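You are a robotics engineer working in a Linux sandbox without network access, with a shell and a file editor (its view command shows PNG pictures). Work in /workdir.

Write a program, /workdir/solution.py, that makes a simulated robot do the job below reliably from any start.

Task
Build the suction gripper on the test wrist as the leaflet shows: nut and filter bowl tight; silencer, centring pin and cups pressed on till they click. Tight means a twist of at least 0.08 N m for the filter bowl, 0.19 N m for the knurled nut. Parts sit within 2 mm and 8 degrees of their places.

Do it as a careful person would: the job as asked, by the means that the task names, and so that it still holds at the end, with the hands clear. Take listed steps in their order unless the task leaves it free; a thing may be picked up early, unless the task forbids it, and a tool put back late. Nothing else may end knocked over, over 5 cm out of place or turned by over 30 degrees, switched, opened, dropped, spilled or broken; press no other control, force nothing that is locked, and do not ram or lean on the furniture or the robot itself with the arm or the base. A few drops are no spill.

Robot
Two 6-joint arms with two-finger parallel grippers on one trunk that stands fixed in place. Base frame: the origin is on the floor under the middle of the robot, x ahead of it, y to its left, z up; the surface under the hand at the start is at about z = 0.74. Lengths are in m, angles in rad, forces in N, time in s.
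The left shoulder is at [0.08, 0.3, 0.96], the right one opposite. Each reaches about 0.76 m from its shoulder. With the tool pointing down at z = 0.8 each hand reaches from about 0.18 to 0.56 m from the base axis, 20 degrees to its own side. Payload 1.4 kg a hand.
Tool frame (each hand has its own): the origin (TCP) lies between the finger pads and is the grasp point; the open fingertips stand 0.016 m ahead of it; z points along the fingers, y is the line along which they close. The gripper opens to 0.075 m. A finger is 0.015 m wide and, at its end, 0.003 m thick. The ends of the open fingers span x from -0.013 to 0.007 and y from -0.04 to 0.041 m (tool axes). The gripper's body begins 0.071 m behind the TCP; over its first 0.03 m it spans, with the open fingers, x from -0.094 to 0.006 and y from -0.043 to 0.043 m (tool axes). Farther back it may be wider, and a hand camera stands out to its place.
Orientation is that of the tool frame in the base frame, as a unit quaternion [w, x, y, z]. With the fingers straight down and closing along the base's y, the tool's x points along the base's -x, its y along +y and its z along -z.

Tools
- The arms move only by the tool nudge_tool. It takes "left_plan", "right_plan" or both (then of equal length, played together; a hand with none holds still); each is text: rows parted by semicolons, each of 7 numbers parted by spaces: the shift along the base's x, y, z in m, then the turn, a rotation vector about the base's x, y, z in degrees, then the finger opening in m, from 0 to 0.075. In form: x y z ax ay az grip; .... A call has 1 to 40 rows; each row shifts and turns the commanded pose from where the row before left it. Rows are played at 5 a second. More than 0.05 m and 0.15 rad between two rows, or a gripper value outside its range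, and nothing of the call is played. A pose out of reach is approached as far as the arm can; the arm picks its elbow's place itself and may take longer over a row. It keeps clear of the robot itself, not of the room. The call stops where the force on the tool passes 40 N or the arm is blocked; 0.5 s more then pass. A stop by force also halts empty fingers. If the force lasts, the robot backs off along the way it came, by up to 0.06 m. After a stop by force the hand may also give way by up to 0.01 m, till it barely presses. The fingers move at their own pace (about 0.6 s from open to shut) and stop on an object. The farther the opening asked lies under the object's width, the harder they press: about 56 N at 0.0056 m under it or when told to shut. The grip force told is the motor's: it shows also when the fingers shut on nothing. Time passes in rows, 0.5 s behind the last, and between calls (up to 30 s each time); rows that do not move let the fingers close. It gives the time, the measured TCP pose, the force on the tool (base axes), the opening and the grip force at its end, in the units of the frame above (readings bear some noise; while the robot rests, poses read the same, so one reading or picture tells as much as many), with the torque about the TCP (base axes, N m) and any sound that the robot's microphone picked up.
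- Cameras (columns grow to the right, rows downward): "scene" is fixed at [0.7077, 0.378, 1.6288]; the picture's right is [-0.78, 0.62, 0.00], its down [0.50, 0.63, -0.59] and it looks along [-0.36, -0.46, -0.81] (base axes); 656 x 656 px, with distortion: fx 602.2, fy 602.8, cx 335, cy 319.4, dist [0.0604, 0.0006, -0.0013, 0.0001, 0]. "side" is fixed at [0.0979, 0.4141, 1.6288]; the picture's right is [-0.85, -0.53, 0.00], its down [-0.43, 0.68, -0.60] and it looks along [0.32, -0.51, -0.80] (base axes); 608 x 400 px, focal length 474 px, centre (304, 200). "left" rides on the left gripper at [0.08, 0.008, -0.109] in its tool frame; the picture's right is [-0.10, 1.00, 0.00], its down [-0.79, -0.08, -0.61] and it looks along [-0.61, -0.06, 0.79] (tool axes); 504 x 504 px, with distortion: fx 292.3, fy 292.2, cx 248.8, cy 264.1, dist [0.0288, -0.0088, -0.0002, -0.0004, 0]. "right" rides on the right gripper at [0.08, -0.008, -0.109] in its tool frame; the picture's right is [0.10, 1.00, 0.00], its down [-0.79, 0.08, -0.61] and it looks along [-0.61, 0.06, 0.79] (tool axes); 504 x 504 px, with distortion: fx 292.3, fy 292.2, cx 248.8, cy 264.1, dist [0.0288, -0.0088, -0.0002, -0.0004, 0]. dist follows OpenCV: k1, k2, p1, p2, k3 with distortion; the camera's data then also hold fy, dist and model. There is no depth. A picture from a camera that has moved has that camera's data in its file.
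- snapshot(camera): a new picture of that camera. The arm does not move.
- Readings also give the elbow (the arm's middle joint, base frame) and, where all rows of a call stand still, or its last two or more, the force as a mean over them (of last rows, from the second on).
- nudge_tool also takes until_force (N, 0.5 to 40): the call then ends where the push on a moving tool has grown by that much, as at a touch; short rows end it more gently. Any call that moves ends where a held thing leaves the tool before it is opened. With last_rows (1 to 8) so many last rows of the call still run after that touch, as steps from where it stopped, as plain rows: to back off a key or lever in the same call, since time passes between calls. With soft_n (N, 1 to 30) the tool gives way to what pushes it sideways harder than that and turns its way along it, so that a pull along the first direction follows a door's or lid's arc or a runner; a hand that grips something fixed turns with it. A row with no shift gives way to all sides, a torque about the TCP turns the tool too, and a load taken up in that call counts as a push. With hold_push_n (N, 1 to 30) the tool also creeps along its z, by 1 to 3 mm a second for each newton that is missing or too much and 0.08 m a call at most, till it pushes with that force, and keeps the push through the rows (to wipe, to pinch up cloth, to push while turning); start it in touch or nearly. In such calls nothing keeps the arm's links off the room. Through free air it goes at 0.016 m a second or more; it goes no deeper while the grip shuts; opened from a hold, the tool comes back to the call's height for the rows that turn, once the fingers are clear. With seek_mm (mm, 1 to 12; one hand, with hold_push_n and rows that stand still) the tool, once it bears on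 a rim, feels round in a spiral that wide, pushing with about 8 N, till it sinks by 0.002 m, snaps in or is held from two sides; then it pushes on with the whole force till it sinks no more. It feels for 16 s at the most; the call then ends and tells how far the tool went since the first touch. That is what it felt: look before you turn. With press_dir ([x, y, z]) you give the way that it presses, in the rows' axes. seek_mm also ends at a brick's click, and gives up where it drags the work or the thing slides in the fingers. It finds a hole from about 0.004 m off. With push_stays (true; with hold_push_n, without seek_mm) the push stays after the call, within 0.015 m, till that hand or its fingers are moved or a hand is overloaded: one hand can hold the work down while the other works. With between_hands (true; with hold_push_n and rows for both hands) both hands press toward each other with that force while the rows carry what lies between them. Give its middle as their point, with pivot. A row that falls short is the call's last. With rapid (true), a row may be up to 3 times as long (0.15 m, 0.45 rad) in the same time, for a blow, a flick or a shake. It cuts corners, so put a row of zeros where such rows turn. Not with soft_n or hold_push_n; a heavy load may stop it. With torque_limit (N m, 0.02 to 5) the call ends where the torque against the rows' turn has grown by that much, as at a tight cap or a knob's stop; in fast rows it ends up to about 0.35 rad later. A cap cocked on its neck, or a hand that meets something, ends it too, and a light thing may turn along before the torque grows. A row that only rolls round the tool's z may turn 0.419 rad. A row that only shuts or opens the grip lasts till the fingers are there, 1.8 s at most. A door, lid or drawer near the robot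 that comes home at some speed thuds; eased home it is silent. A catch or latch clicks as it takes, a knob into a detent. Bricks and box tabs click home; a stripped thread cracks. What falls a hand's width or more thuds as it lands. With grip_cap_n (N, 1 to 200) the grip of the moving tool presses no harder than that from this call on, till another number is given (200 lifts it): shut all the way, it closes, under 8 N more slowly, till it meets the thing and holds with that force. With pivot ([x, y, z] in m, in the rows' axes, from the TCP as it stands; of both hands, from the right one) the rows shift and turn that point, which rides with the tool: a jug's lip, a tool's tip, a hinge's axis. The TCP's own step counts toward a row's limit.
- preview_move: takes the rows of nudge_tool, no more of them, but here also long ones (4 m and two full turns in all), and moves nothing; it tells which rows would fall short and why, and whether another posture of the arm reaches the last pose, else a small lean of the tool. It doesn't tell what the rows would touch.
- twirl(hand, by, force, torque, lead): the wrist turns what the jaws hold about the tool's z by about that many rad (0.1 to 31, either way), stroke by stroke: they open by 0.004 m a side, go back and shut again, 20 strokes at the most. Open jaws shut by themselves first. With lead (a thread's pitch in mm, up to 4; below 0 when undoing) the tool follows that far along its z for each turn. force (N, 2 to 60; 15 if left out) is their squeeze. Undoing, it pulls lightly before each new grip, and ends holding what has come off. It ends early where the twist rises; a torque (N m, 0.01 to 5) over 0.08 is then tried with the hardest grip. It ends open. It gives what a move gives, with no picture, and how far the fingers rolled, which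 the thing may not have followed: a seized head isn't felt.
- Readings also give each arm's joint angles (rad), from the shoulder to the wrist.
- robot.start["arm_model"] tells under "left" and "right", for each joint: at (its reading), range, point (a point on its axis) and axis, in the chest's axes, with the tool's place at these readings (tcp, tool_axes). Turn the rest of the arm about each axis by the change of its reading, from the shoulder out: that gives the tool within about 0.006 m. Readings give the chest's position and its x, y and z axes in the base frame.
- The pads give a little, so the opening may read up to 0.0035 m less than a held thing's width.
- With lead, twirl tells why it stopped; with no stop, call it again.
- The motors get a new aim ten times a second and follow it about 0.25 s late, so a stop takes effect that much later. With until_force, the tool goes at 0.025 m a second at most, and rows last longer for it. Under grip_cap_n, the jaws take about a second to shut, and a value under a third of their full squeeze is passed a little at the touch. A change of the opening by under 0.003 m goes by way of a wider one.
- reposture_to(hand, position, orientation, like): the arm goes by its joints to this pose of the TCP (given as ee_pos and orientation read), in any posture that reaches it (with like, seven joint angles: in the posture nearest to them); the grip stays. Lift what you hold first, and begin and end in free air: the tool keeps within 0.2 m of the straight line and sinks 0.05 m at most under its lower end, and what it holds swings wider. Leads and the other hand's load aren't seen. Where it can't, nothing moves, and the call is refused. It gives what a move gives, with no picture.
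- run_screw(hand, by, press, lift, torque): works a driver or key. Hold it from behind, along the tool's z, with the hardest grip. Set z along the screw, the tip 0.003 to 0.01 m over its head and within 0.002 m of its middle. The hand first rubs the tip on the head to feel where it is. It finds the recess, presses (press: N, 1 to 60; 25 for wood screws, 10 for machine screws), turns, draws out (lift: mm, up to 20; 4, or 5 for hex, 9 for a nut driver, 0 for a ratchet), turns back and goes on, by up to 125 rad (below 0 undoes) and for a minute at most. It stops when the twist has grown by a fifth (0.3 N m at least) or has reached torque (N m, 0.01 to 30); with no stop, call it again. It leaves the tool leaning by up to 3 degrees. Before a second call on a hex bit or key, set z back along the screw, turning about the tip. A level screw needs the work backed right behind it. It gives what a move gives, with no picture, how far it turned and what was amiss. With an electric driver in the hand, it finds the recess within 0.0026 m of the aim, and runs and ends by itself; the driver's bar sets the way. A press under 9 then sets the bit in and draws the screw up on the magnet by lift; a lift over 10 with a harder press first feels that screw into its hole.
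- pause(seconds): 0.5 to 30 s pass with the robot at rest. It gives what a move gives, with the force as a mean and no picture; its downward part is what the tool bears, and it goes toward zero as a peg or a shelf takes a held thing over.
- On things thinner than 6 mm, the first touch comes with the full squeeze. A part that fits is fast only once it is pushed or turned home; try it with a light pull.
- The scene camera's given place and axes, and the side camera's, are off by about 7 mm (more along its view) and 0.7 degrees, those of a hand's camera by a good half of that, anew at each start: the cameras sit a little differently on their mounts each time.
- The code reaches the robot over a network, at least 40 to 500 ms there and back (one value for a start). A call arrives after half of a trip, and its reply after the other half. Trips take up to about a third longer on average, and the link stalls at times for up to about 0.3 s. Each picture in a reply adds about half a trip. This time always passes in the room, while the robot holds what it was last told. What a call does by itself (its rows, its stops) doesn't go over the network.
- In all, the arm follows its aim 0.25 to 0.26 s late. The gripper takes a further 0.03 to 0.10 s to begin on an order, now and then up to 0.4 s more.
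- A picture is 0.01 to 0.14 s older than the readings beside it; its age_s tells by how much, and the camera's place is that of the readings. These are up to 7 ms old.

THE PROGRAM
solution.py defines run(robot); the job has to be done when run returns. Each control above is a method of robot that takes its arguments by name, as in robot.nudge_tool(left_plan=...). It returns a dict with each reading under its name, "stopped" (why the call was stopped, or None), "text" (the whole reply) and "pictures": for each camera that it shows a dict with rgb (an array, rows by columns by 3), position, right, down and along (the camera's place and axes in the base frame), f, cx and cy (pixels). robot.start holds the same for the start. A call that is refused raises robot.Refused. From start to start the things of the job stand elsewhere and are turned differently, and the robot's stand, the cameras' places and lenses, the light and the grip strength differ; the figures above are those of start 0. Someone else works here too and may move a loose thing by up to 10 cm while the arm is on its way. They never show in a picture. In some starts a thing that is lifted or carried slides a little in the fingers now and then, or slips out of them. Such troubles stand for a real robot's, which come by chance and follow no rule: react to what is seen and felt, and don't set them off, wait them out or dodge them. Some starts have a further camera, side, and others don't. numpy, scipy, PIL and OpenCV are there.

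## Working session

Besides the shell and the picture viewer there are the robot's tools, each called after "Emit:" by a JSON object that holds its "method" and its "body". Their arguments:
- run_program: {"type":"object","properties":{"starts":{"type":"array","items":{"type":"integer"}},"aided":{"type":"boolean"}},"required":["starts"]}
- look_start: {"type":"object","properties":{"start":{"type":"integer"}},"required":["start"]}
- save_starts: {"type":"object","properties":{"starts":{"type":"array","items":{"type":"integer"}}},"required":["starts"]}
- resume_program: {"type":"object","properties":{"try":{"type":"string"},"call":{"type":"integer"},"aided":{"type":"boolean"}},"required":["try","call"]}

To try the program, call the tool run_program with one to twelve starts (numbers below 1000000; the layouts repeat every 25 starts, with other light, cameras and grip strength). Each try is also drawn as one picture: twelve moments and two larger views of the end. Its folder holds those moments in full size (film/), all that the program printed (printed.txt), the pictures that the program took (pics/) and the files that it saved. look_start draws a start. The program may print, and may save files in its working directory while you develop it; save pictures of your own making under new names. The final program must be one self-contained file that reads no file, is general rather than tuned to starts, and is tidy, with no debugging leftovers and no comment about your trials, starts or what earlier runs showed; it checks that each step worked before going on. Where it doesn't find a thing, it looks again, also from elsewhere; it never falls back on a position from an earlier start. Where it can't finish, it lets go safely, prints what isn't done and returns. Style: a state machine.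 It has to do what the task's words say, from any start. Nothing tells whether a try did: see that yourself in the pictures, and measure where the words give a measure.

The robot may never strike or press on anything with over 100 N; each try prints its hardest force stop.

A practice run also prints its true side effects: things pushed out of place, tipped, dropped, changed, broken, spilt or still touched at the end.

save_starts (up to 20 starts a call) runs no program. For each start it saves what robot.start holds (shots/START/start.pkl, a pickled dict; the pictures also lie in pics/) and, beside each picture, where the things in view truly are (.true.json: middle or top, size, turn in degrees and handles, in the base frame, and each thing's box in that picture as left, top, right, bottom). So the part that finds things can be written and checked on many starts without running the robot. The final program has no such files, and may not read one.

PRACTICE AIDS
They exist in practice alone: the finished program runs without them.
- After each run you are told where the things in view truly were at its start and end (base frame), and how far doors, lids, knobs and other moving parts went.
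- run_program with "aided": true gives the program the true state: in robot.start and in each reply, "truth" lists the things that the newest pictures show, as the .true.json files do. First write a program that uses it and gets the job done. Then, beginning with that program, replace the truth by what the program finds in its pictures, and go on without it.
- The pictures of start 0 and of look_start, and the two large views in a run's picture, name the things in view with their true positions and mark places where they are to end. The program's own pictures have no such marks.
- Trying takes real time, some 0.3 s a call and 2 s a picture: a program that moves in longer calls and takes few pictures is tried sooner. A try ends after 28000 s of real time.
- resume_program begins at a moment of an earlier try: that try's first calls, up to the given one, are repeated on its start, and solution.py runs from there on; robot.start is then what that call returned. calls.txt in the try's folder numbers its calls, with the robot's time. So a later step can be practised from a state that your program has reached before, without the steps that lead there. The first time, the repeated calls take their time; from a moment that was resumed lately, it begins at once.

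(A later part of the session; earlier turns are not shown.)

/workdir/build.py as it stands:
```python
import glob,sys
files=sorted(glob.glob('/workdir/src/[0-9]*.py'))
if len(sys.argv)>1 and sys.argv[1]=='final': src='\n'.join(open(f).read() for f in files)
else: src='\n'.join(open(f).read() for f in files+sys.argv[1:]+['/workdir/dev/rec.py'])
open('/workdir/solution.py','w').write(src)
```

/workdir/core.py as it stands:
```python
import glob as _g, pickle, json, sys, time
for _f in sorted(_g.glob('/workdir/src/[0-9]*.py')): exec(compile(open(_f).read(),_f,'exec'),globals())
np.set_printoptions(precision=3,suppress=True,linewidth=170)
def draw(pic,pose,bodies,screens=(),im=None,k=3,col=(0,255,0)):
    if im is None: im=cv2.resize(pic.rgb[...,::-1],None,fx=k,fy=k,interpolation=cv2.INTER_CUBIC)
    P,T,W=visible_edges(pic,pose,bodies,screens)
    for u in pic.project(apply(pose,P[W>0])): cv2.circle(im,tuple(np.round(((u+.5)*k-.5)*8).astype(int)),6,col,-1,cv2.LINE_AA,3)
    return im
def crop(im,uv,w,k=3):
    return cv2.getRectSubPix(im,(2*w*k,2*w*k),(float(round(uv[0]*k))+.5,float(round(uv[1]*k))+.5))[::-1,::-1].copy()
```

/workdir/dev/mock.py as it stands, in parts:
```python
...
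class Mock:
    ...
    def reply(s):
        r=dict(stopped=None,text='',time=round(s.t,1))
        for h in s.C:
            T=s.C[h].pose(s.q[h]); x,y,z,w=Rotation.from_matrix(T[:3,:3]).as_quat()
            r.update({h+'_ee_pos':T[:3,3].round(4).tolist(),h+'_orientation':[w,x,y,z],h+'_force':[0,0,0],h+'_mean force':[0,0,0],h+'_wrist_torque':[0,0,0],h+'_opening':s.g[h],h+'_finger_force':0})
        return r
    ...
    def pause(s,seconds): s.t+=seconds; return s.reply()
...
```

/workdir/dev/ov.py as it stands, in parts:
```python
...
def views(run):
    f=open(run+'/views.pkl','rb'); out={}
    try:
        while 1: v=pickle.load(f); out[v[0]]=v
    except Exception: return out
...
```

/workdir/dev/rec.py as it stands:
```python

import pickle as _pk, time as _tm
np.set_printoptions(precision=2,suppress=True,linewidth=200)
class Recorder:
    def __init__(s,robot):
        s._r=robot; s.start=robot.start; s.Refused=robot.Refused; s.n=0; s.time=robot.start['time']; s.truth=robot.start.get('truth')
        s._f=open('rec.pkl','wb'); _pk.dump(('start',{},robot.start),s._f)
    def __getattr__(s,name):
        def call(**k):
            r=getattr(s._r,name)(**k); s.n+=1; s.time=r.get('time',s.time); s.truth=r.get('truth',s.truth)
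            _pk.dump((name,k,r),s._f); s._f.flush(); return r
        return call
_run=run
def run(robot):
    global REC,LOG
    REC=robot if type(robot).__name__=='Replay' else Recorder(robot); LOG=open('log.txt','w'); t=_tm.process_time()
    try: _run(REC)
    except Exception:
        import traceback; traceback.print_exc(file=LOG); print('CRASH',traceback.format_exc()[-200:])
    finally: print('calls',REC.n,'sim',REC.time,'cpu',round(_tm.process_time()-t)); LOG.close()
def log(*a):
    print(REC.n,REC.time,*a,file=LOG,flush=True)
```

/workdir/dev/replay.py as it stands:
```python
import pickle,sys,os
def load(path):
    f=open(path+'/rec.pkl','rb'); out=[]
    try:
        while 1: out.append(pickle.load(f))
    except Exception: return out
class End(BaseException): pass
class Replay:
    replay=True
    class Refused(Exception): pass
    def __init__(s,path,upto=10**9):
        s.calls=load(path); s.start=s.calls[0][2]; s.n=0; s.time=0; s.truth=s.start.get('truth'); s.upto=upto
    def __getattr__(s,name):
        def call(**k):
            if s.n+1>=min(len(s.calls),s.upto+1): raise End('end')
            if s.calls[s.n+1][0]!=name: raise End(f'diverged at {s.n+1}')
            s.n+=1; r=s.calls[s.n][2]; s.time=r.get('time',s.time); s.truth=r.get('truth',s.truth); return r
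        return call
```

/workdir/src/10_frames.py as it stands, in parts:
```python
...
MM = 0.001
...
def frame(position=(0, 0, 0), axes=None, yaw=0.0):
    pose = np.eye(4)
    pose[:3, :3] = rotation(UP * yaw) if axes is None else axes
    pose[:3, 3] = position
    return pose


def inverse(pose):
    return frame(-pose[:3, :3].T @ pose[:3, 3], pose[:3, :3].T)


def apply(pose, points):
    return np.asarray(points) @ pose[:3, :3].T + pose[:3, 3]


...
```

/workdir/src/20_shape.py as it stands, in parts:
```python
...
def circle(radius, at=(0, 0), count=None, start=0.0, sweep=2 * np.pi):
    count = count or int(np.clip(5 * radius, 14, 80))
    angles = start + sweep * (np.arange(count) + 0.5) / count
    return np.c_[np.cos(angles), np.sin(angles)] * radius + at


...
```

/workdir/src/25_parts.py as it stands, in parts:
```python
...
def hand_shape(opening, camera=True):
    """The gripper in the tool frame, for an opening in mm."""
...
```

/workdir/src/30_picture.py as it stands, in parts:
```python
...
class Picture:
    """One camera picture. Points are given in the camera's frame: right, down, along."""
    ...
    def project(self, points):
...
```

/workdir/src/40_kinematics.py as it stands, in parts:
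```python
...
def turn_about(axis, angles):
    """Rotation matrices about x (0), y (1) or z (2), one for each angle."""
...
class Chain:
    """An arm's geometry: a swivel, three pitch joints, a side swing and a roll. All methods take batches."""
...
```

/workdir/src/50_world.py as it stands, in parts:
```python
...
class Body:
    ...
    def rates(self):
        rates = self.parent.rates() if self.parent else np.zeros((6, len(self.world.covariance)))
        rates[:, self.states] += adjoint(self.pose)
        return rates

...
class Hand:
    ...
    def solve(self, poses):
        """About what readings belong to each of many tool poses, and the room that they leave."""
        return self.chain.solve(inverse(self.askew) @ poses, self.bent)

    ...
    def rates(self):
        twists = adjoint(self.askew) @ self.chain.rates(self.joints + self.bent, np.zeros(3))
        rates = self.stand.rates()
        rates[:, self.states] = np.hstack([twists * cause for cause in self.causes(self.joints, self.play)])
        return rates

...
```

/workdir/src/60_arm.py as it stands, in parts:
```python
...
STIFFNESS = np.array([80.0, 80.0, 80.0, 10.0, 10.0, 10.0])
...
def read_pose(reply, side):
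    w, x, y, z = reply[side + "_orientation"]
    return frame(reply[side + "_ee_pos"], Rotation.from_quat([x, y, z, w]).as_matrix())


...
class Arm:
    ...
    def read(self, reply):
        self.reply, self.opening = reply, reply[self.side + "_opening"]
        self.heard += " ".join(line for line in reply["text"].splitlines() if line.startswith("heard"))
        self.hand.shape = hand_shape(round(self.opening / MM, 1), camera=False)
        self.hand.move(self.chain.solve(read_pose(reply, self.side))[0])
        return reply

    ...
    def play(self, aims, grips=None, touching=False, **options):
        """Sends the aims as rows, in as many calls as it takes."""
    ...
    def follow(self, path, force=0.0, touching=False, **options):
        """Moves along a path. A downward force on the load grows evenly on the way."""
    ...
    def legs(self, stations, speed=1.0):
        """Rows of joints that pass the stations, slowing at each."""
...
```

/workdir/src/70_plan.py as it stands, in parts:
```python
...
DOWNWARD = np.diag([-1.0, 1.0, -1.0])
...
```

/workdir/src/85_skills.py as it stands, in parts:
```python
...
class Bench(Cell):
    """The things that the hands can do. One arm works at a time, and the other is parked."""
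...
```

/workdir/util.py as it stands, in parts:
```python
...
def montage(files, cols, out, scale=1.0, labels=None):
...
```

Emit:
{"method": "run_program", "body": {"starts": [13]}}

```text
start 13: the program ran to its end; ended at 39 s after 16 calls; force stops 0; side effects: none; picture: runs/022_start13/film.png
truly, at the start (base frame, m): coupling middle [0.334, -0.071, 0.749], turned -134.0 degrees; ejector body middle [0.36, 0.186, 0.762], turned -7.0 degrees; nozzle cartridge middle [0.598, 0.025, 0.755], turned 131.0 degrees; filter element middle [0.61, -0.059, 0.75], turned 135.0 degrees; manifold middle [0.353, 0.338, 0.746], turned 105.0 degrees; keeper plate middle [0.552, 0.187, 0.744], turned -80.0 degrees; cup stem middle [0.239, -0.194, 0.762], turned -121.0 degrees; cup stem middle [0.402, -0.214, 0.762], turned -143.0 degrees; cup stem middle [0.464, -0.162, 0.762], turned 18.0 degrees; cup stem middle [0.576, -0.274, 0.762], turned -4.0 degrees; silencer middle [0.245, 0.133, 0.754], turned -93.0 degrees; filter bowl middle [0.3, -0.262, 0.757], turned -171.0 degrees; knurled nut middle [0.46, 0.312, 0.751], turned 52.0 degrees; centring pin middle [0.679, -0.313, 0.752], turned -161.0 degrees; suction cup middle [0.406, -0.003, 0.751], turned 12.0 degrees; suction cup middle [0.358, -0.178, 0.751], turned 105.0 degrees
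truly, at the end (base frame, m): coupling middle [0.334, -0.071, 0.749], turned -134.0 degrees; ejector body middle [0.36, 0.186, 0.762], turned -7.0 degrees; nozzle cartridge middle [0.598, 0.025, 0.755], turned 131.0 degrees; filter element middle [0.61, -0.059, 0.75], turned 135.0 degrees; manifold middle [0.353, 0.338, 0.746], turned 105.0 degrees; keeper plate middle [0.552, 0.187, 0.744], turned -80.0 degrees; cup stem middle [0.239, -0.194, 0.762], turned -121.0 degrees; cup stem middle [0.402, -0.214, 0.762], turned -143.0 degrees; cup stem middle [0.464, -0.162, 0.762], turned 18.0 degrees; cup stem middle [0.576, -0.274, 0.762], turned -4.0 degrees; silencer middle [0.245, 0.133, 0.754], turned -93.0 degrees; filter bowl middle [0.3, -0.262, 0.757], turned -171.0 degrees; knurled nut middle [0.46, 0.312, 0.751], turned 52.0 degrees; centring pin middle [0.679, -0.313, 0.752], turned -161.0 degrees; suction cup middle [0.406, -0.003, 0.751], turned 12.0 degrees; suction cup middle [0.358, -0.178, 0.751], turned 105.0 degrees
calls 16 sim 38.1 cpu 1
```

```bash
cd /workdir && export OMP_NUM_THREADS=1 OPENBLAS_NUM_THREADS=1; cat > dev/hv2.py <<'E'
exec(open('/workdir/dev/ov.py').read().split("if __name__")[0])
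D=pickle.load(open('runs/022_start13/hv.pkl','rb')); ims=[]
for i in map(int,sys.argv[1].split(',')):
    rgb,f,c,d,cam,hand,op=D[i]
    pic=Picture(dict(rgb=rgb,position=[0,0,0],right=[1,0,0],down=[0,1,0],along=[0,0,1],f=f[0],fy=f[1],cx=c[0]+.5,cy=c[1]+.5,dist=d))
    k=1.5; im=cv2.resize(rgb[...,::-1],None,fx=k,fy=k,interpolation=cv2.INTER_CUBIC); im=(255*(im/255)**.6).astype(np.uint8)
    sh=hand_shape(round(op/MM,1)); v=inverse(cam)@hand
    if len(sys.argv)>2:
      for P in sh.pieces:
        u=pic.project(apply(v,P))*k
        cv2.polylines(im,[cv2.convexHull(u.astype(np.int32))],True,(0,255,0),1)
    ims.append(im[::-1,::-1].copy())
montage(ims,2,'v/a.png')
E
python dev/hv2.py 0,1,4,6 ov
```

```text
(no output)
```

View /workdir/v/a.png

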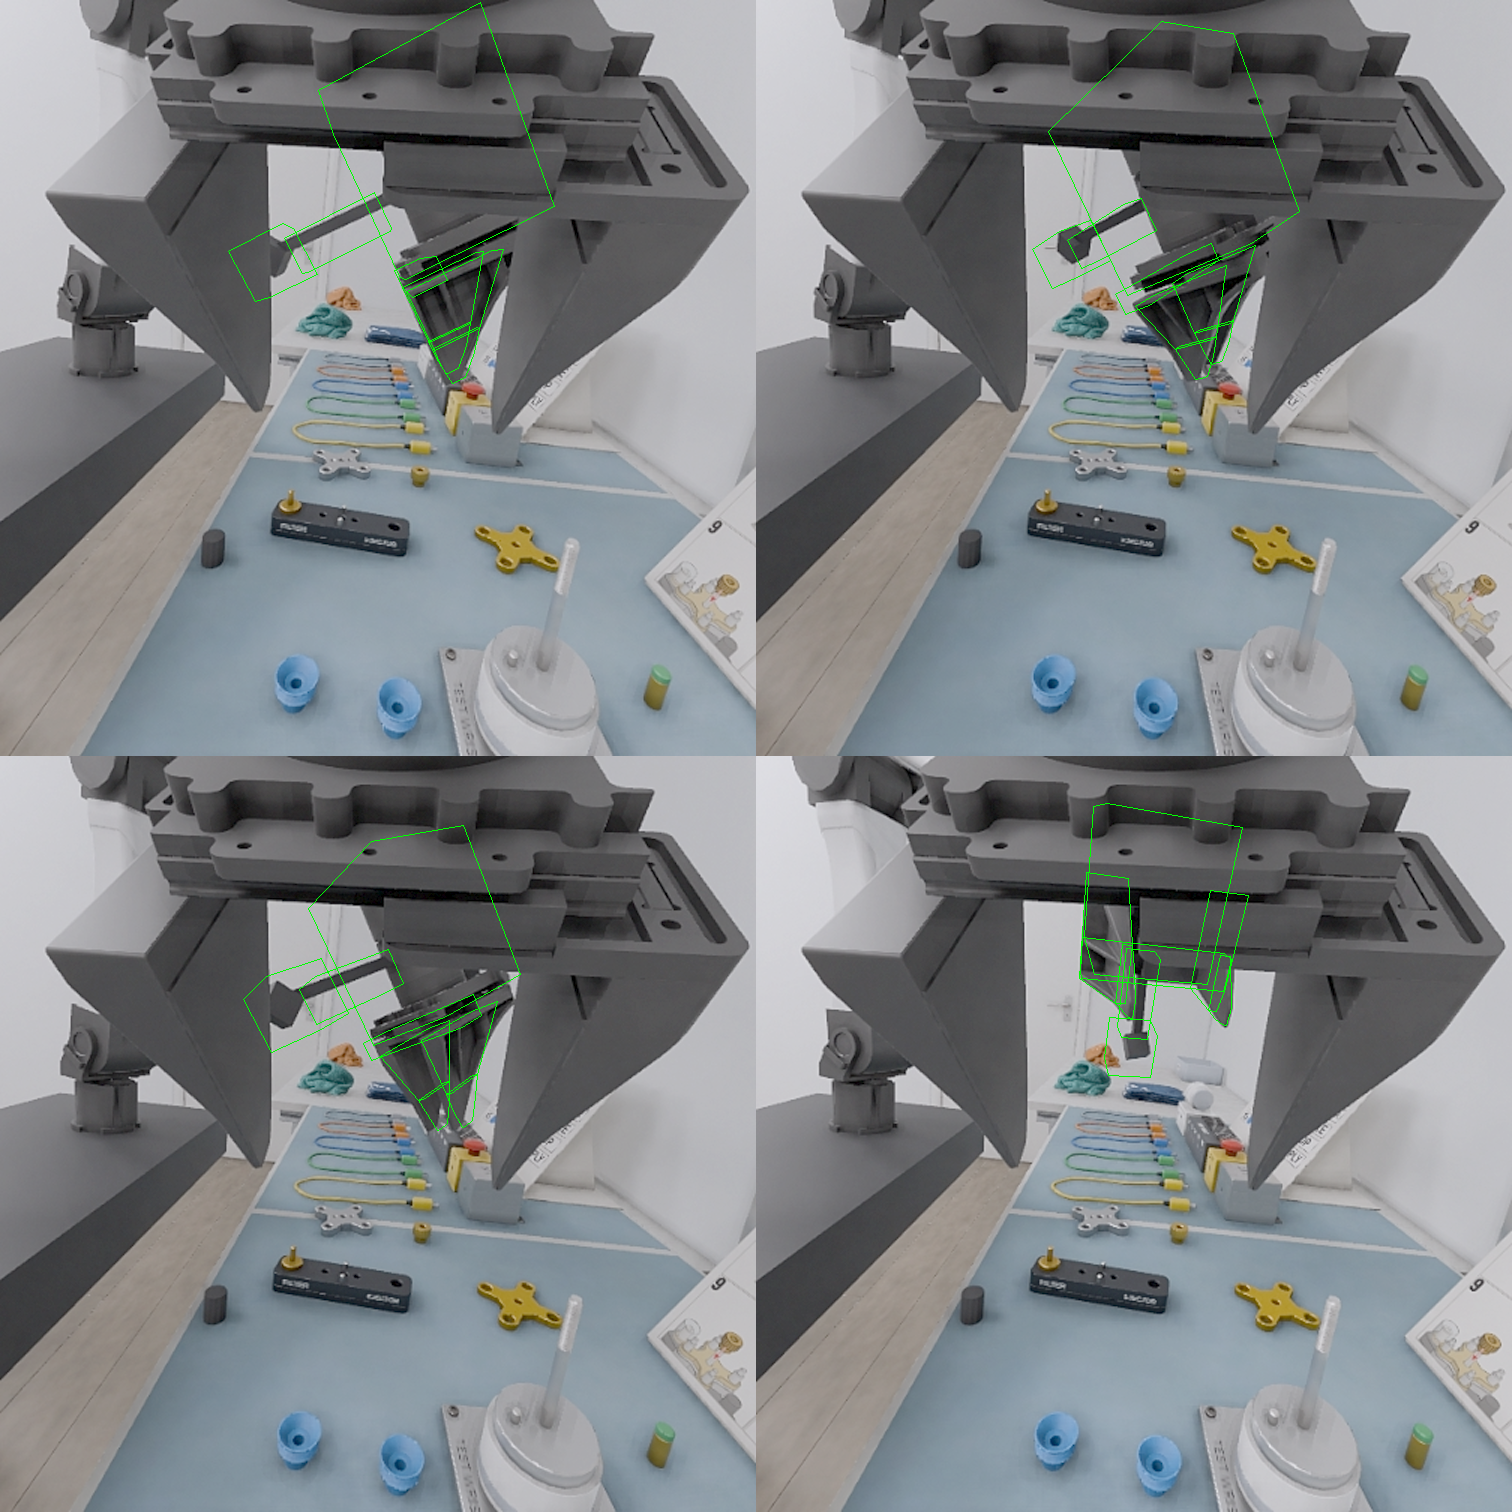

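```bash
cd /workdir && export OMP_NUM_THREADS=1 OPENBLAS_NUM_THREADS=1; python - <<'E'
exec(open('/workdir/dev/ov.py').read().split("if __name__")[0])
D=pickle.load(open('runs/022_start13/hv.pkl','rb')); ims=[]
for i in (0,3,6):
    rgb,f,c,d,cam,hand,op=D[i]
    pic=Picture(dict(rgb=rgb,position=[0,0,0],right=[1,0,0],down=[0,1,0],along=[0,0,1],f=f[0],fy=f[1],cx=c[0]+.5,cy=c[1]+.5,dist=d))
    k=4; im=cv2.resize(rgb[...,::-1],None,fx=k,fy=k,interpolation=cv2.INTER_CUBIC); im=(255*(im/255)**.5).astype(np.uint8)
    v=inverse(cam)@hand
    for p in [(-65,-23,-47),(-65,23,-47),(-94,20,-60),(-94,-20,-60),(-26,0,-61.5),(-4.4,13,16),(-4.4,-13,16)]:
        u=(pic.project(apply(v,np.array(p)*MM))+.5)*k; cv2.circle(im,tuple(u.astype(int)),3,(0,0,255),-1)
    u=pic.project(apply(v,np.array([-40,0,-40])*MM))*k
    ims.append(cv2.getRectSubPix(im,(520,560),tuple(map(float,u)))[::-1,::-1].copy())
montage(ims,3,'v/a.png')
E
```

```text
(no output)
```

View /workdir/v/a.png

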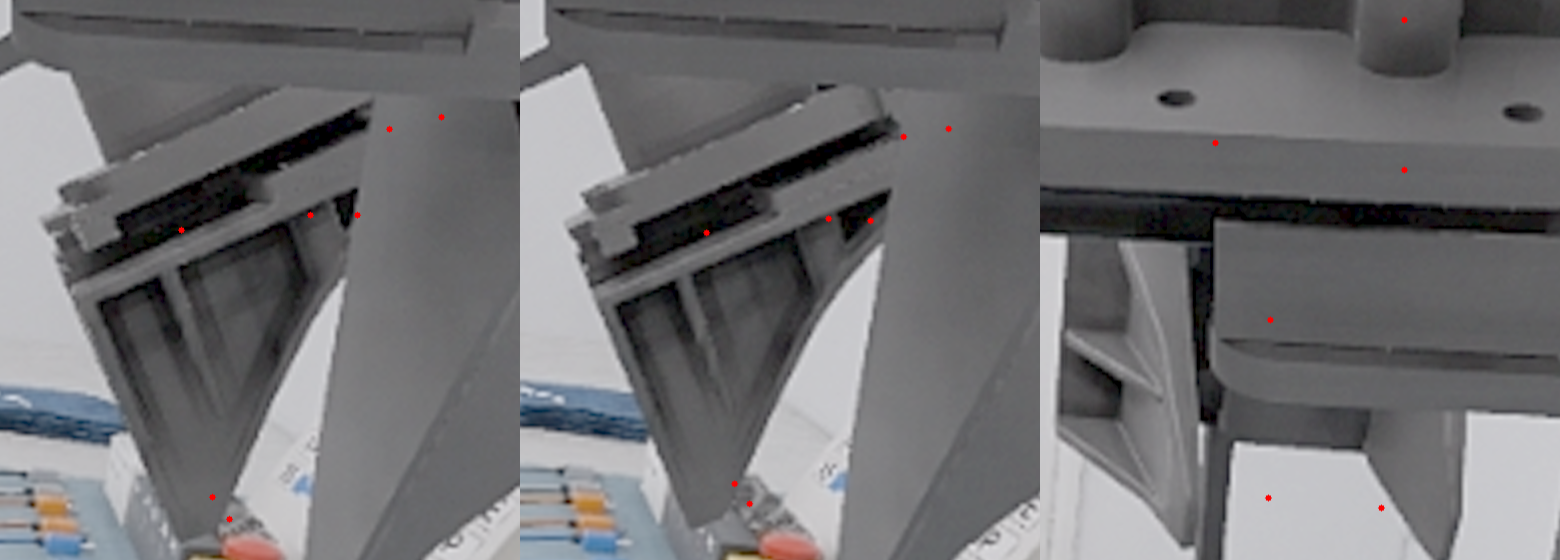

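```bash
cd /workdir && export OMP_NUM_THREADS=1 OPENBLAS_NUM_THREADS=1; python - <<'E'
exec(open('/workdir/dev/ov.py').read().split("if __name__")[0])
run='runs/021_start39'; C=load(run); V=views(run); ims=[]
for n in (92,190):
    _,side,op,cam,hand,things=V[n]; pic=Picture(C[n][2]['pictures'][side]); v=inverse(cam)@hand
    k=2.5; im=cv2.resize(pic.rgb[...,::-1],None,fx=k,fy=k,interpolation=cv2.INTER_CUBIC); im=(255*(im/255)**.5).astype(np.uint8)
    for z,c in((-45,(0,0,255)),(-50,(0,255,0)),(-55,(255,0,0)),(-60,(0,255,255))):
        for y in range(-60,61,10):
            u=(pic.project(apply(v,np.array((8,y,z))*MM))+.5)*k; cv2.circle(im,tuple(u.astype(int)),2,c,-1)
    ims.append(im[int(250*k):int(480*k)][::-1,::-1].copy())
montage(ims,1,'v/a.png')
E
```

```text
(no output)
```

View /workdir/v/a.png

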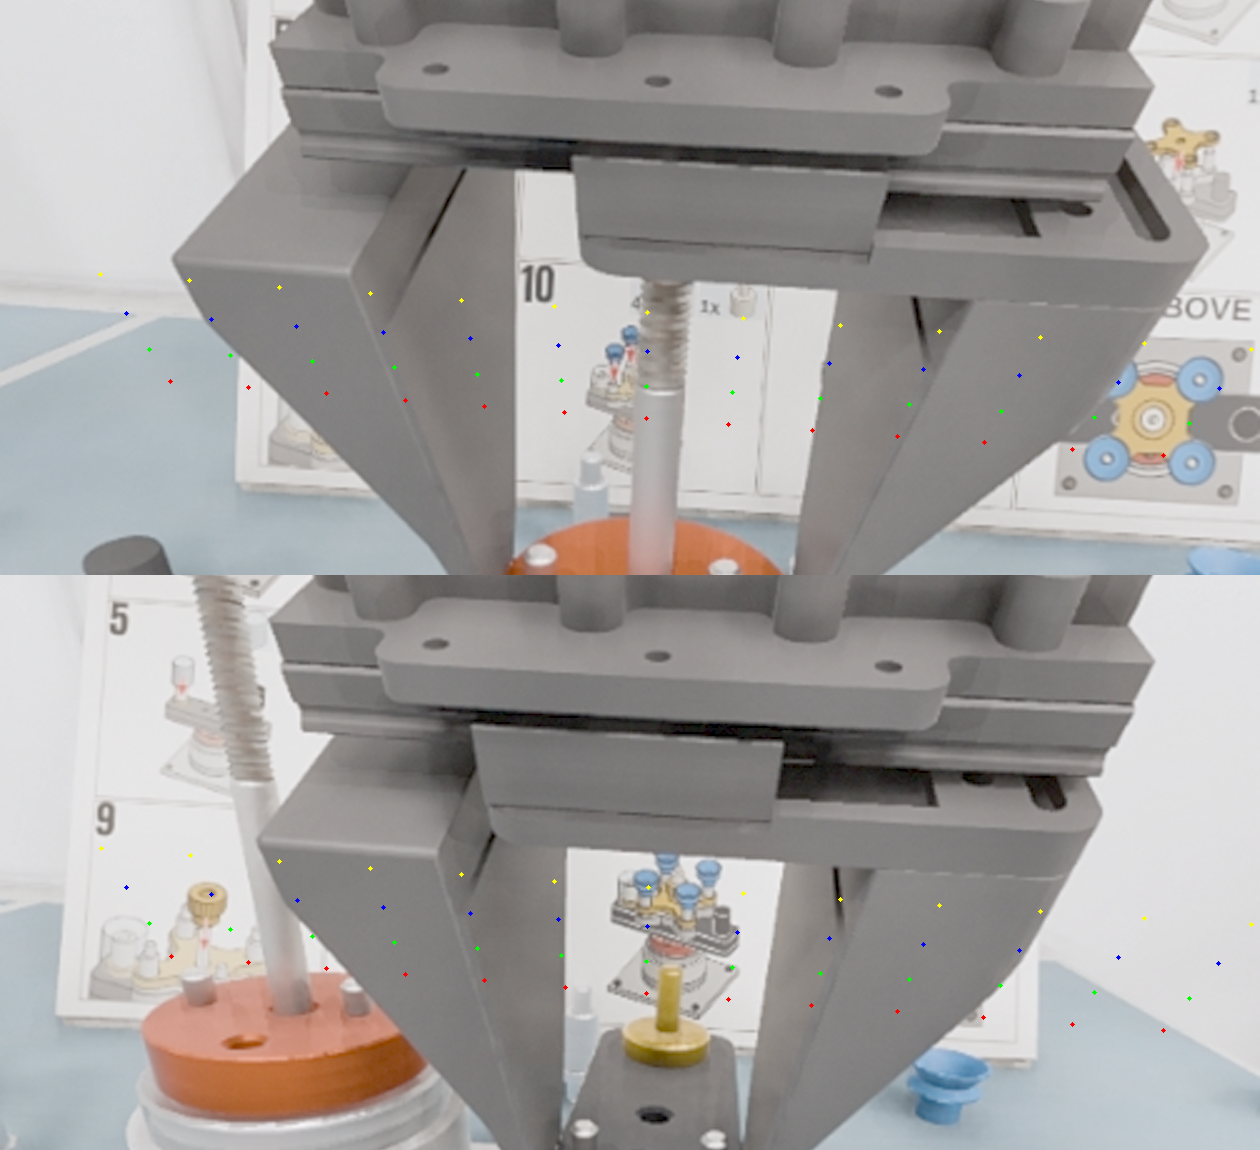

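```bash
cd /workdir && export OMP_NUM_THREADS=1 OPENBLAS_NUM_THREADS=1; cat > dev/wr.py <<'E'
exec(open('/workdir/dev/ov.py').read().split("if __name__")[0])
import re
np.set_printoptions(precision=1,suppress=True,linewidth=200)
for run in sys.argv[1:]:
    C=load(run); ch={s:Chain(C[0][2],s) for s in('left','right')}; R={'l':[],'r':[]}
    for l in open(run+'/log.txt'):
        m=re.match(r'(\d+) .* ([lr]) lag (\[.*?\])',l)
        if not m: continue
        n=int(m[1]); side={'l':'left','r':'right'}[m[2]]; r=C[n][2]; lag=np.array(eval(m[3]))
        q=ch[side].solve(read_pose(r,side))[0]; w=np.r_[r[side+'_force'],r[side+'_wrist_torque']]
        est=-ch[side].rates(q).T@w/STIFFNESS*1000
        R[m[2]].append((n,bool(r['stopped']),*(lag-est),*lag))
    for s,rows in R.items():
        A=np.array(rows); 
        if len(A)<20: continue
        cuts=[0]+list(np.flatnonzero(A[:,1]))+[len(A)]
        for a,b in zip(cuts,cuts[1:]):
            B=A[a+1:b]
            if len(B)>3: print(run[-2:],s,int(B[0,0]),len(B),'mean',np.median(B[:,2:8],0),'sd',1.48*np.median(np.abs(B[:,2:8]-np.median(B[:,2:8],0)),0),'slope',np.array([np.polyfit(B[:,8+j],B[:,2+j],1)[0]*100 for j in range(6)]).round())
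E
python dev/wr.py runs/021_start{39,46,5,26}
```

```text
39 l 9 104 mean [ 1.4  8.8 -1.3 39.3  2.7  2.8] sd [  4.1  30.   12.5 173.3  14.6  13.8] slope [ 25. 119.   7. 594. 112. -30.]
39 l 385 199 mean [  1.1   1.1  -4.3   4.2 -13.6 -13.4] sd [  5.   20.7  11.6 107.5  16.    8.1] slope [ 19.  41.   5. 328.  33.  44.]
39 r 4 262 mean [ -0.4   2.3   5.1 -12.5   0.   -5.4] sd [ 4.9 24.9 13.  87.7 14.6 11.6] slope [ 53.  65.   4. 323.  88.  58.]
39 r 856 33 mean [ -1.8 -12.4   1.3 -48.9   2.2 -45.9] sd [  5.1  23.6  20.9 173.8  17.   14.7] slope [  21.  131.   93. -201.  130.   41.]
46 r 4 193 mean [-0.8  6.5 -4.2  5.3  2.8 -0.3] sd [ 4.2 19.4 10.4 80.9 13.4  8. ] slope [ 57.  67.   7. 237.  72.  84.]
46 r 317 22 mean [ -0.2  -5.5  -1.9 -13.1  -2.8  -0.5] sd [  3.1  27.7  12.4 141.2  11.2  10.4] slope [ 37.  48.  -1. 321.  39.  54.]
46 r 342 55 mean [ 5.   2.  -0.3 -8.9  5.7 -3.6] sd [ 4.6 16.8 10.1 68.8 15.1  8.8] slope [ 45.  27.  12. 130.  54.  49.]
46 r 426 9 mean [  8.1 -34.7  20.4 -18.   35.7  16. ] sd [ 2.3  9.4  4.9 63.5 10.8  4.1] slope [ 33.  23.  50. 199.  35.  40.]
t5 r 4 291 mean [ 0.2  3.6 -8.4  9.1  1.8 -0.6] sd [ 4.2 18.5 12.  72.1 11.8  6.3] slope [ 54.  38.  18. 298.  67.  53.]
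26 l 9 19 mean [ -1.7  -6.3  -0.8 -20.9 -12.4   2.2] sd [10.4 18.2  7.  68.1 38.2 11.4] slope [ 26.  60. -19. -90.  99.  50.]
26 r 4 308 mean [ 0.7  7.  -4.7  0.9  0.1  0.3] sd [ 3.7 16.5  8.4 49.7 12.3  7.9] slope [ 57.  38.   3. 155.  73.  59.]
```

```bash
cd /workdir && awk '$1>=868' runs/021_start39/log.txt | cut -c1-150 | sed -E 's/ +/ /g' | grep -v "follow turn 5" | head -40; cat src/10_frames.py | grep -E "^def |^class |^[A-Z]"; cat dev/ed.py
```

```text
868 1782.2 * nut tighten True left 8.2 angle 60/160 twist 0.06 
869 1784.0 * nut tighten True left 8.2 angle 60/160 twist 0.01 
870 1785.8 * nut tighten True left 8.2 angle 60/160 twist 0.07 
871 1787.5 * nut tighten True left 8.2 angle 60/160 twist 0.05 
872 1788.9 relax release 3 r lag [-4, -4, -5, -5, 0, -24] F [-5.2, -4.0, -0.2] T [0.22, 0.28, -0.09] op 24.0/55 
873 1790.9 set_grip relax 1 r lag [-5, -5, -3, -6, 2, -22] F [1.7, 0.4, 0.2] T [0.0, -0.02, -0.01] op 36.0/0 
874 1794.3 follow take_hold 9 r lag [11, 14, 6, -17, 13, -29] F [-10.0, -3.4, -1.3] T [-0.03, -0.09, -0.06] op 36.0/0 
875 1794.3 look nut:+0.50/145/1 wris:+0.61/225/1 5/5 true [0.493, -0.053, 0.871] [0.86, 0.882] yaw -111.0 tilt 0 err [ 0.1 0. -0.5]
876 1797.2 inch trim 5 r lag [8, -3, 37, -52, -14, -67] F [-4.4, -1.1, 0.3] T [0.04, 0.04, 0.05] op 36.0/0 
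877 1799.1 inch trim 5 r lag [7, -9, 42, -66, -11, -61] F [-9.1, -3.2, -2.0] T [0.02, 0.05, 0.03] op 36.0/0 
878 1800.5 relax take_hold 3 r lag [3, -4, 17, -22, 4, -35] F [-5.5, -2.5, -1.7] T [0.04, -0.06, -0.01] op 36.0/0 
879 1801.8 set_grip relax 1 r lag [3, -3, 14, -21, 4, -35] F [-5.5, -2.1, -0.8] T [-0.01, -0.01, -0.07] op 0.0/43 
879 1801.8 ===== TROUBLE the fingers missed the knurled nut
880 1803.2 relax recover 3 r lag [1, -14, 51, -43, 4, -36] F [-7.8, -2.6, -2.3] T [-0.02, -0.02, -0.05] op 0.0/43 
880 1803.2 ===== TROUBLE a place is out of reach
881 1804.5 relax recover 3 r lag [2, -26, 53, -43, 5, -33] F [-5.0, -1.7, -2.7] T [0.01, -0.02, -0.08] op 0.0/43 
881 1804.5 ===== TROUBLE a place is out of reach
882 1805.8 relax recover 3 r lag [-1, 0, -36, 9, 1, -37] F [5.9, 2.9, 2.2] T [0.0, 0.03, -0.04] op 0.0/43 
882 1805.8 ===== TROUBLE a place is out of reach
883 1807.2 relax recover 3 r lag [1, -19, 9, -14, 8, -33] F [-0.8, 0.4, -1.8] T [0.02, -0.05, -0.02] op 0.0/43 
883 1807.2 ===== TROUBLE a place is out of reach
884 1808.5 relax recover 3 r lag [0, -1, -30, 10, 2, -32] F [5.0, 2.3, 0.7] T [0.0, 0.03, -0.03] op 0.0/42 
884 1808.5 ===== TROUBLE a place is out of reach
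885 1809.9 relax recover 3 r lag [0, -17, 2, -14, 4, -34] F [-3.5, -0.3, -2.2] T [0.02, -0.02, -0.04] op 0.0/43 
885 1809.9 ===== TROUBLE a place is out of reach
886 1811.2 relax recover 3 r lag [-1, -14, 0, -8, 5, -37] F [0.7, -1.1, -0.4] T [0.03, -0.06, -0.03] op 0.0/43 
886 1811.2 ===== TROUBLE a place is out of reach
887 1812.6 relax recover 3 r lag [0, -7, -16, 3, 4, -35] F [4.0, 2.2, 0.1] T [0.04, 0.03, -0.03] op 0.0/42 
887 1812.6 ===== TROUBLE a place is out of reach
888 1813.9 relax recover 3 r lag [0, -10, -10, -3, 5, -32] F [4.2, 2.2, 0.9] T [0.02, 0.02, -0.04] op 0.0/42 
888 1813.9 ===== TROUBLE a place is out of reach
889 1815.2 relax recover 3 r lag [0, -20, 6, -13, 5, -35] F [3.1, 1.0, 0.6] T [0.03, -0.03, -0.04] op 0.0/43 
889 1815.2 ===== TROUBLE a place is out of reach
889 1815.2 ===== TROUBLE abandon
890 1821.9 follow travel_to 29 r lag [4, -18, 23, -29, -29, -59] F [4.2, -1.0, 2.5] T [0.04, 0.07, 0.08] op 0.0/43 
890 1821.9 ===== finish 12
MM = 0.001
DEG = np.pi / 180
UP = np.array([0.0, 0.0, 1.0])
TABLE = 0.74
class Trouble(Exception):
def unit(v):
def wrap(angle, period=2 * np.pi):
def rotation(vector):
def rotation_vector(matrix):
def frame(position=(0, 0, 0), axes=None, yaw=0.0):
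def inverse(pose):
def apply(pose, points):
def shifted(pose, shift):
def nudged(pose, step):
def step_between(pose, other):
def skew(v):
def adjoint(pose):
def yaw_of(pose):
def lean_of(pose):
def stands(pose):
def spread(shift, turn):
def in_own_axes(pose, covariance):
def about(point, covariance):
def sub(path,a,b):
    s=open('/workdir/'+path).read(); assert s.count(a)==1,(path,a,s.count(a)); open('/workdir/'+path,'w').write(s.replace(a,b))
```

```bash
cd /workdir && cat > dev/sync.py <<'E'
def run(robot):
    b=Bench(robot); L,R=b.arms; b.unseen=0.0; a=R
    j,room=a.hand.solve(frame(np.array((0.49,-0.08,0.95)),turn_about(2,0.4)@turn_about(1,np.radians(-25))@DOWNWARD)); a.follow(a.legs([j]))
    def band(tag):
        out=[]; mid=a.aim.copy()
        for s in (1,-1,1,-1):
            a.play([a.aim+(mid+s*0.05-a.aim)*k for k in (.25,.5,.75,1,1,1)]); out.append(a.aim-a.joints)
        a.play([mid]*3)
        log(tag,(np.mean(out[1:3]+out[2:],0)*1000).round(1))
    def stop():
        try: a.play([a.aim+np.array([0.02,0.01,0.02,0.03,0.03,0.1])*k for k in range(1,6)],until_force=3)
        except Stopped as e: log('stop',e)
    band('before'); band('before')
    for k in range(2):
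        stop(); band('after stop')
        r=a.reply
        r=robot.reposture_to(hand='right',position=r['right_ee_pos'],orientation=r['right_orientation'],like=r['right_joint angles'])
        log(r['text'].split('chest axes')[-1]); q=a.joints; a.read(r); log('moved',((a.joints-q)*1000).round(1)); a.aim=q; band('after reposture')
        stop(); a.read(robot.pause(seconds=0.5)); a.aim=a.joints
        try: a.play([a.aim+np.array([0,0,0,0,0,0])+np.array([0.004,0,0,0,0,0])*k for k in range(1,6)],until_force=0.5)
        except Stopped as e: log('stop',e, a.reply['text'].split('chest axes')[-1])
        band('after rest stop')
        a.play([j]*1)
    log(robot.preview_move(right_plan='0 0 0 0 0 0 0.05')['text'])
E
python build.py dev/sync.py
```

```text
(no output)
```

Emit:
{"method": "run_program", "body": {"starts": [13]}}

```text
start 13: the program ran to its end; ended at 116 s after 54 calls; force stops 0; side effects: none; picture: runs/023_start13/film.png
truly, at the start (base frame, m): coupling middle [0.334, -0.071, 0.749], turned -134.0 degrees; ejector body middle [0.36, 0.186, 0.762], turned -7.0 degrees; nozzle cartridge middle [0.598, 0.025, 0.755], turned 131.0 degrees; filter element middle [0.61, -0.059, 0.75], turned 135.0 degrees; manifold middle [0.353, 0.338, 0.746], turned 105.0 degrees; keeper plate middle [0.552, 0.187, 0.744], turned -80.0 degrees; cup stem middle [0.239, -0.194, 0.762], turned -121.0 degrees; cup stem middle [0.402, -0.214, 0.762], turned -143.0 degrees; cup stem middle [0.464, -0.162, 0.762], turned 18.0 degrees; cup stem middle [0.576, -0.274, 0.762], turned -4.0 degrees; silencer middle [0.245, 0.133, 0.754], turned -93.0 degrees; filter bowl middle [0.3, -0.262, 0.757], turned -171.0 degrees; knurled nut middle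 [0.46, 0.312, 0.751], turned 52.0 degrees; centring pin middle [0.679, -0.313, 0.752], turned -161.0 degrees; suction cup middle [0.406, -0.003, 0.751], turned 12.0 degrees; suction cup middle [0.358, -0.178, 0.751], turned 105.0 degrees
truly, at the end (base frame, m): coupling middle [0.334, -0.071, 0.749], turned -134.0 degrees; ejector body middle [0.36, 0.186, 0.762], turned -7.0 degrees; nozzle cartridge middle [0.598, 0.025, 0.755], turned 131.0 degrees; filter element middle [0.61, -0.059, 0.75], turned 135.0 degrees; manifold middle [0.353, 0.338, 0.746], turned 105.0 degrees; keeper plate middle [0.552, 0.187, 0.744], turned -80.0 degrees; cup stem middle [0.239, -0.194, 0.762], turned -121.0 degrees; cup stem middle [0.402, -0.214, 0.762], turned -143.0 degrees; cup stem middle [0.464, -0.162, 0.762], turned 18.0 degrees; cup stem middle [0.576, -0.274, 0.762], turned -4.0 degrees; silencer middle [0.245, 0.133, 0.754], turned -93.0 degrees; filter bowl middle [0.3, -0.262, 0.757], turned -171.0 degrees; knurled nut middle [0.46, 0.312, 0.751], turned 52.0 degrees; centring pin middle [0.679, -0.313, 0.752], turned -161.0 degrees; suction cup middle [0.406, -0.003, 0.751], turned 12.0 degrees; suction cup middle [0.358, -0.178, 0.751], turned 105.0 degrees
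calls 54 sim 115.7 cpu 1
```

```bash
cd /workdir && cat runs/023_start13/log.txt | cut -c1-260
```

```text
6 13.6 before [ 1.2 -3.8  4.4 -7.6 -0.8  3.3]
11 24.1 before [-0.8 -0.4 -4.2 -0.  -1.7  2.9]
17 39.2 after stop [ 1.5 -3.4  2.4 -5.9  1.4  3. ]
18 40.4 : [[1.0, 0.0, 0.0], [0.0, 1.0, 0.0], [0.0, 0.0, 1.0]]
18 40.4 moved [-1.   0.4 -1.1  0.6  0.1  1.7]
23 50.9 after reposture [-1.4 -0.3 -2.8 -1.6  0.8 -0.6]
26 58.1 stop stopped in row 4 (right hand): the force on the tool changed by as much as was asked; the commanded pose now lies on the row's line, as far along as the tool got : [[1.0, 0.0, 0.0], [0.0, 1.0, 0.0], [0.0, 0.0, 1.0]]
stopped in row 4 (right hand): the force on the tool changed by as much as was asked; the commanded pose now lies on the row's line, as far along as the tool got
31 68.7 after rest stop [ 2.9 -0.2 -0.  -1.3 -0.4  3.1]
33 73.7 stop stopped in row 3 (right hand): the force on the tool changed by as much as was asked; the commanded pose now lies on the row's line, as far along as the tool got
38 84.2 after stop [ 1.4  0.6 -8.6  9.5  3.5 15.6]
39 85.4 : [[1.0, 0.0, 0.0], [0.0, 1.0, 0.0], [0.0, 0.0, 1.0]]
39 85.4 moved [-0.9 -2.4  3.5 -3.5 -0.6 -0.2]
44 95.9 after reposture [ 2.  -0.2 -3.1 -2.3  0.1  2. ]
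47 103.3 stop stopped in row 2 (right hand): the force on the tool changed by as much as was asked; the commanded pose now lies on the row's line, as far along as the tool got : [[1.0, 0.0, 0.0], [0.0, 1.0, 0.0], [0.0, 0.0, 1.0]]
stopped in row 2 (right hand): the force on the tool changed by as much as was asked; the commanded pose now lies on the row's line, as far along as the tool got
52 113.9 after rest stop [-1.4 -1.6 -1.9 -4.1 -1.6  0. ]
54 115.7 every row is in reach
```

```bash
cd /workdir && export OMP_NUM_THREADS=1 OPENBLAS_NUM_THREADS=1; python - <<'E'
exec(open('/workdir/dev/ov.py').read().split("if __name__")[0])
import re
np.set_printoptions(precision=1,suppress=True,linewidth=200)
run='runs/021_start39'; C=load(run); ch=Chain(C[0][2],'left'); last=None
for l in open(run+'/log.txt'):
    n=int(l.split()[0])
    if 712<=n<=753:
        m=re.match(r'(\d+) \S+ +(\w+ \w+) .* ([lr]) lag (\[.*?\])',l)
        if m:
            r=C[n][2]; P=read_pose(r,'left'); q=ch.solve(P)[0]
            if last is not None: print(n,m[2],'dq',((q-last[0])*1000).round().astype(int),'dp',(P[:3,3]-last[1])*1000,'lag',m[4])
            last=q,P[:3,3]
        elif '*' in l: print(l[:70].strip())
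print(q)
E
```

```text
712 1482.9 * stem run True [ -2.5   1.4 119.6   0.3  -0.3   0.2] [-8.1
714 1486.6 * stem enter True [  0.8   0.4 106.7  -0.2  -0.4   0.2] [0.
715 inch trim dq [ -1   3  14 -21  -2   8] dp [ 1.  -0.9 -4.7] lag [-4, 30, -13, 5, -23, 0]
716 inch trim dq [ 0 -1 -4  4  1  2] dp [0.3 0.1 1.7] lag [-4, -30, 11, 2, -24, -2]
717 inch trim dq [-1  0 -1  3 -1  0] dp [-0.2  0.4  0.2] lag [-3, -35, 18, -1, -23, 1]
718 inch trim dq [ 0 -9 19  1 -5  8] dp [-3.4  2.  -1.2] lag [-3, -26, -1, -2, -18, 0]
719 inch enter dq [ 1  1  7 -7  1  8] dp [-0.7 -0.4 -2.6] lag [-4, 37, -8, 4, -20, -8]
720 1497.4 * stem enter True [ -2.8   1.5 100.6  -0.6   0.5   1.3] [-5
721 wiggle enter dq [ 1  6 -7  6  0 -1] dp [-0.3 -0.2 -1.3] lag [-1, 53, 14, 34, -11, -15]
722 1503.7 * stem enter True [ -2.4   1.3 100.2  -0.8   0.5   1.7] [-2
723 follow enter dq [  4  23 -91  75   2 -34] dp [ 1.  -1.4 12. ] lag [9, 27, -33, 21, 3, -23]
724 follow enter dq [  3  -2  26 -33   2   2] dp [ 0.6 -2.2 -5.3] lag [9, -22, 4, -8, 0, -7]
725 1508.6 * stem enter True [ -0.    0.  103.9  -0.1  -0.2  -0.1] [7.
726 inch trim dq [  2   4  -1 -11   2   3] dp [ 1.3 -2.4 -0.8] lag [7, 25, -31, 3, -2, -9]
727 inch trim dq [ 0  2 -6  1 -1 -9] dp [ 0.6 -0.5  0.4] lag [7, 23, -25, 27, -1, -25]
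728 inch trim dq [ 0  0  0 21  0 -7] dp [-3.2  3.6 -1.3] lag [7, 23, -25, 18, -1, -22]
729 inch trim dq [ 0  0  1 -9  1  0] dp [ 1.4 -1.4  0.4] lag [7, 23, -26, -10, -2, -22]
730 inch enter dq [  1  11  -5 -13   1   2] dp [ 2.1 -2.5 -3.4] lag [6, 33, -21, 3, -2, -23]
731 1519.3 * stem enter True [  2.8  -3.1 100.9  -0.3  -1.   -0.9] [-0
732 wiggle enter dq [-1  3  1 -1 -1  0] dp [ 0.3  0.5 -1.5] lag [2, 54, 13, 36, -12, -15]
733 1525.8 * stem enter True [  3.   -3.2 100.7  -0.4  -1.1  -1.1] [0.
734 follow enter dq [ -8  10 -68  78  -5  17] dp [-1.   4.6 11.5] lag [-4, 25, -28, 19, -19, -4]
735 follow enter dq [  5  -1  33 -34   4   0] dp [-1.  -2.1 -7.8] lag [5, -32, 12, -14, 4, -2]
736 1531.7 * stem enter True [ -0.6   0.  101.4   0.    0.2  -0.2] [9.
737 inch trim dq [  1  -4 -10  -6   3  -1] dp [ 3.1 -2.5  5.8] lag [5, -28, -22, -8, 1, -28]
738 inch trim dq [  0  -4  28 -13   2   0] dp [-2.   2.1 -6.1] lag [4, -24, -11, 5, -2, -28]
739 inch trim dq [ 1 -1 -3  0  0  2] dp [ 0.4 -0.9  1.5] lag [4, -23, -31, 5, -2, -2]
740 inch trim dq [ 0  0 -4  2  2  4] dp [ 0.3 -0.2  1.1] lag [4, -27, -27, 3, -4, -6]
741 inch enter dq [ 0 13 -8 -2 -2  0] dp [ 0.8 -0.8 -4.5] lag [4, 30, -20, 5, -2, -6]
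742 1542.5 * stem enter True [  3.   -2.6 101.   -0.4  -0.6  -0. ] [-7
743 wiggle enter dq [-2  3  0 -1 -3 -1] dp [ 0.6  0.5 -1.5] lag [3, 55, 15, 34, -6, -12]
744 1548.5 * stem enter True [  3.1  -2.9 100.8  -0.5  -0.6  -0. ] [-1
745 follow enter dq [ -3   9 -50  58  -1   1] dp [-1.6  3.4  7.3] lag [-4, 19, -32, 25, -20, -4]
746 follow enter dq [  0  -3  33 -32   1   1] dp [ 0.6 -0.2 -6.8] lag [-5, -38, 12, -10, -21, -4]
747 1553.8 * stem enter True [-0.2  0.2 98.9  0.2  0.3  0.2] [9.0, -7.
748 inch trim dq [ -1 -20  12   1  -2  -1] dp [-0.8  1.2  7.1] lag [-3, -30, 7, -11, -19, -3]
749 inch trim dq [ 1  4 -2 -4  1 -1] dp [ 0.5 -0.9 -1.2] lag [-4, 28, -35, -8, -19, -28]
750 inch enter dq [ 0 16 -4 -7  0  0] dp [ 1.2 -0.9 -6.8] lag [-4, 34, -31, 0, -20, -28]
751 1561.5 * stem enter True [ 1.3 -0.9 99.4 -0.3 -0.1 -0.3] [-8.9, 7.
752 wiggle enter dq [ 1 12  7  2 -1 -1] dp [-2.9  1.5 -9. ] lag [-2, 41, 8, 31, -8, -14]
753 1567.7 * stem enter True [-0.2 -0.1 91.5  0.2  0.6  3. ] [-5.6, 5.
[ 0.7  1.   0.8  0.9  1.5 -0. ]
```

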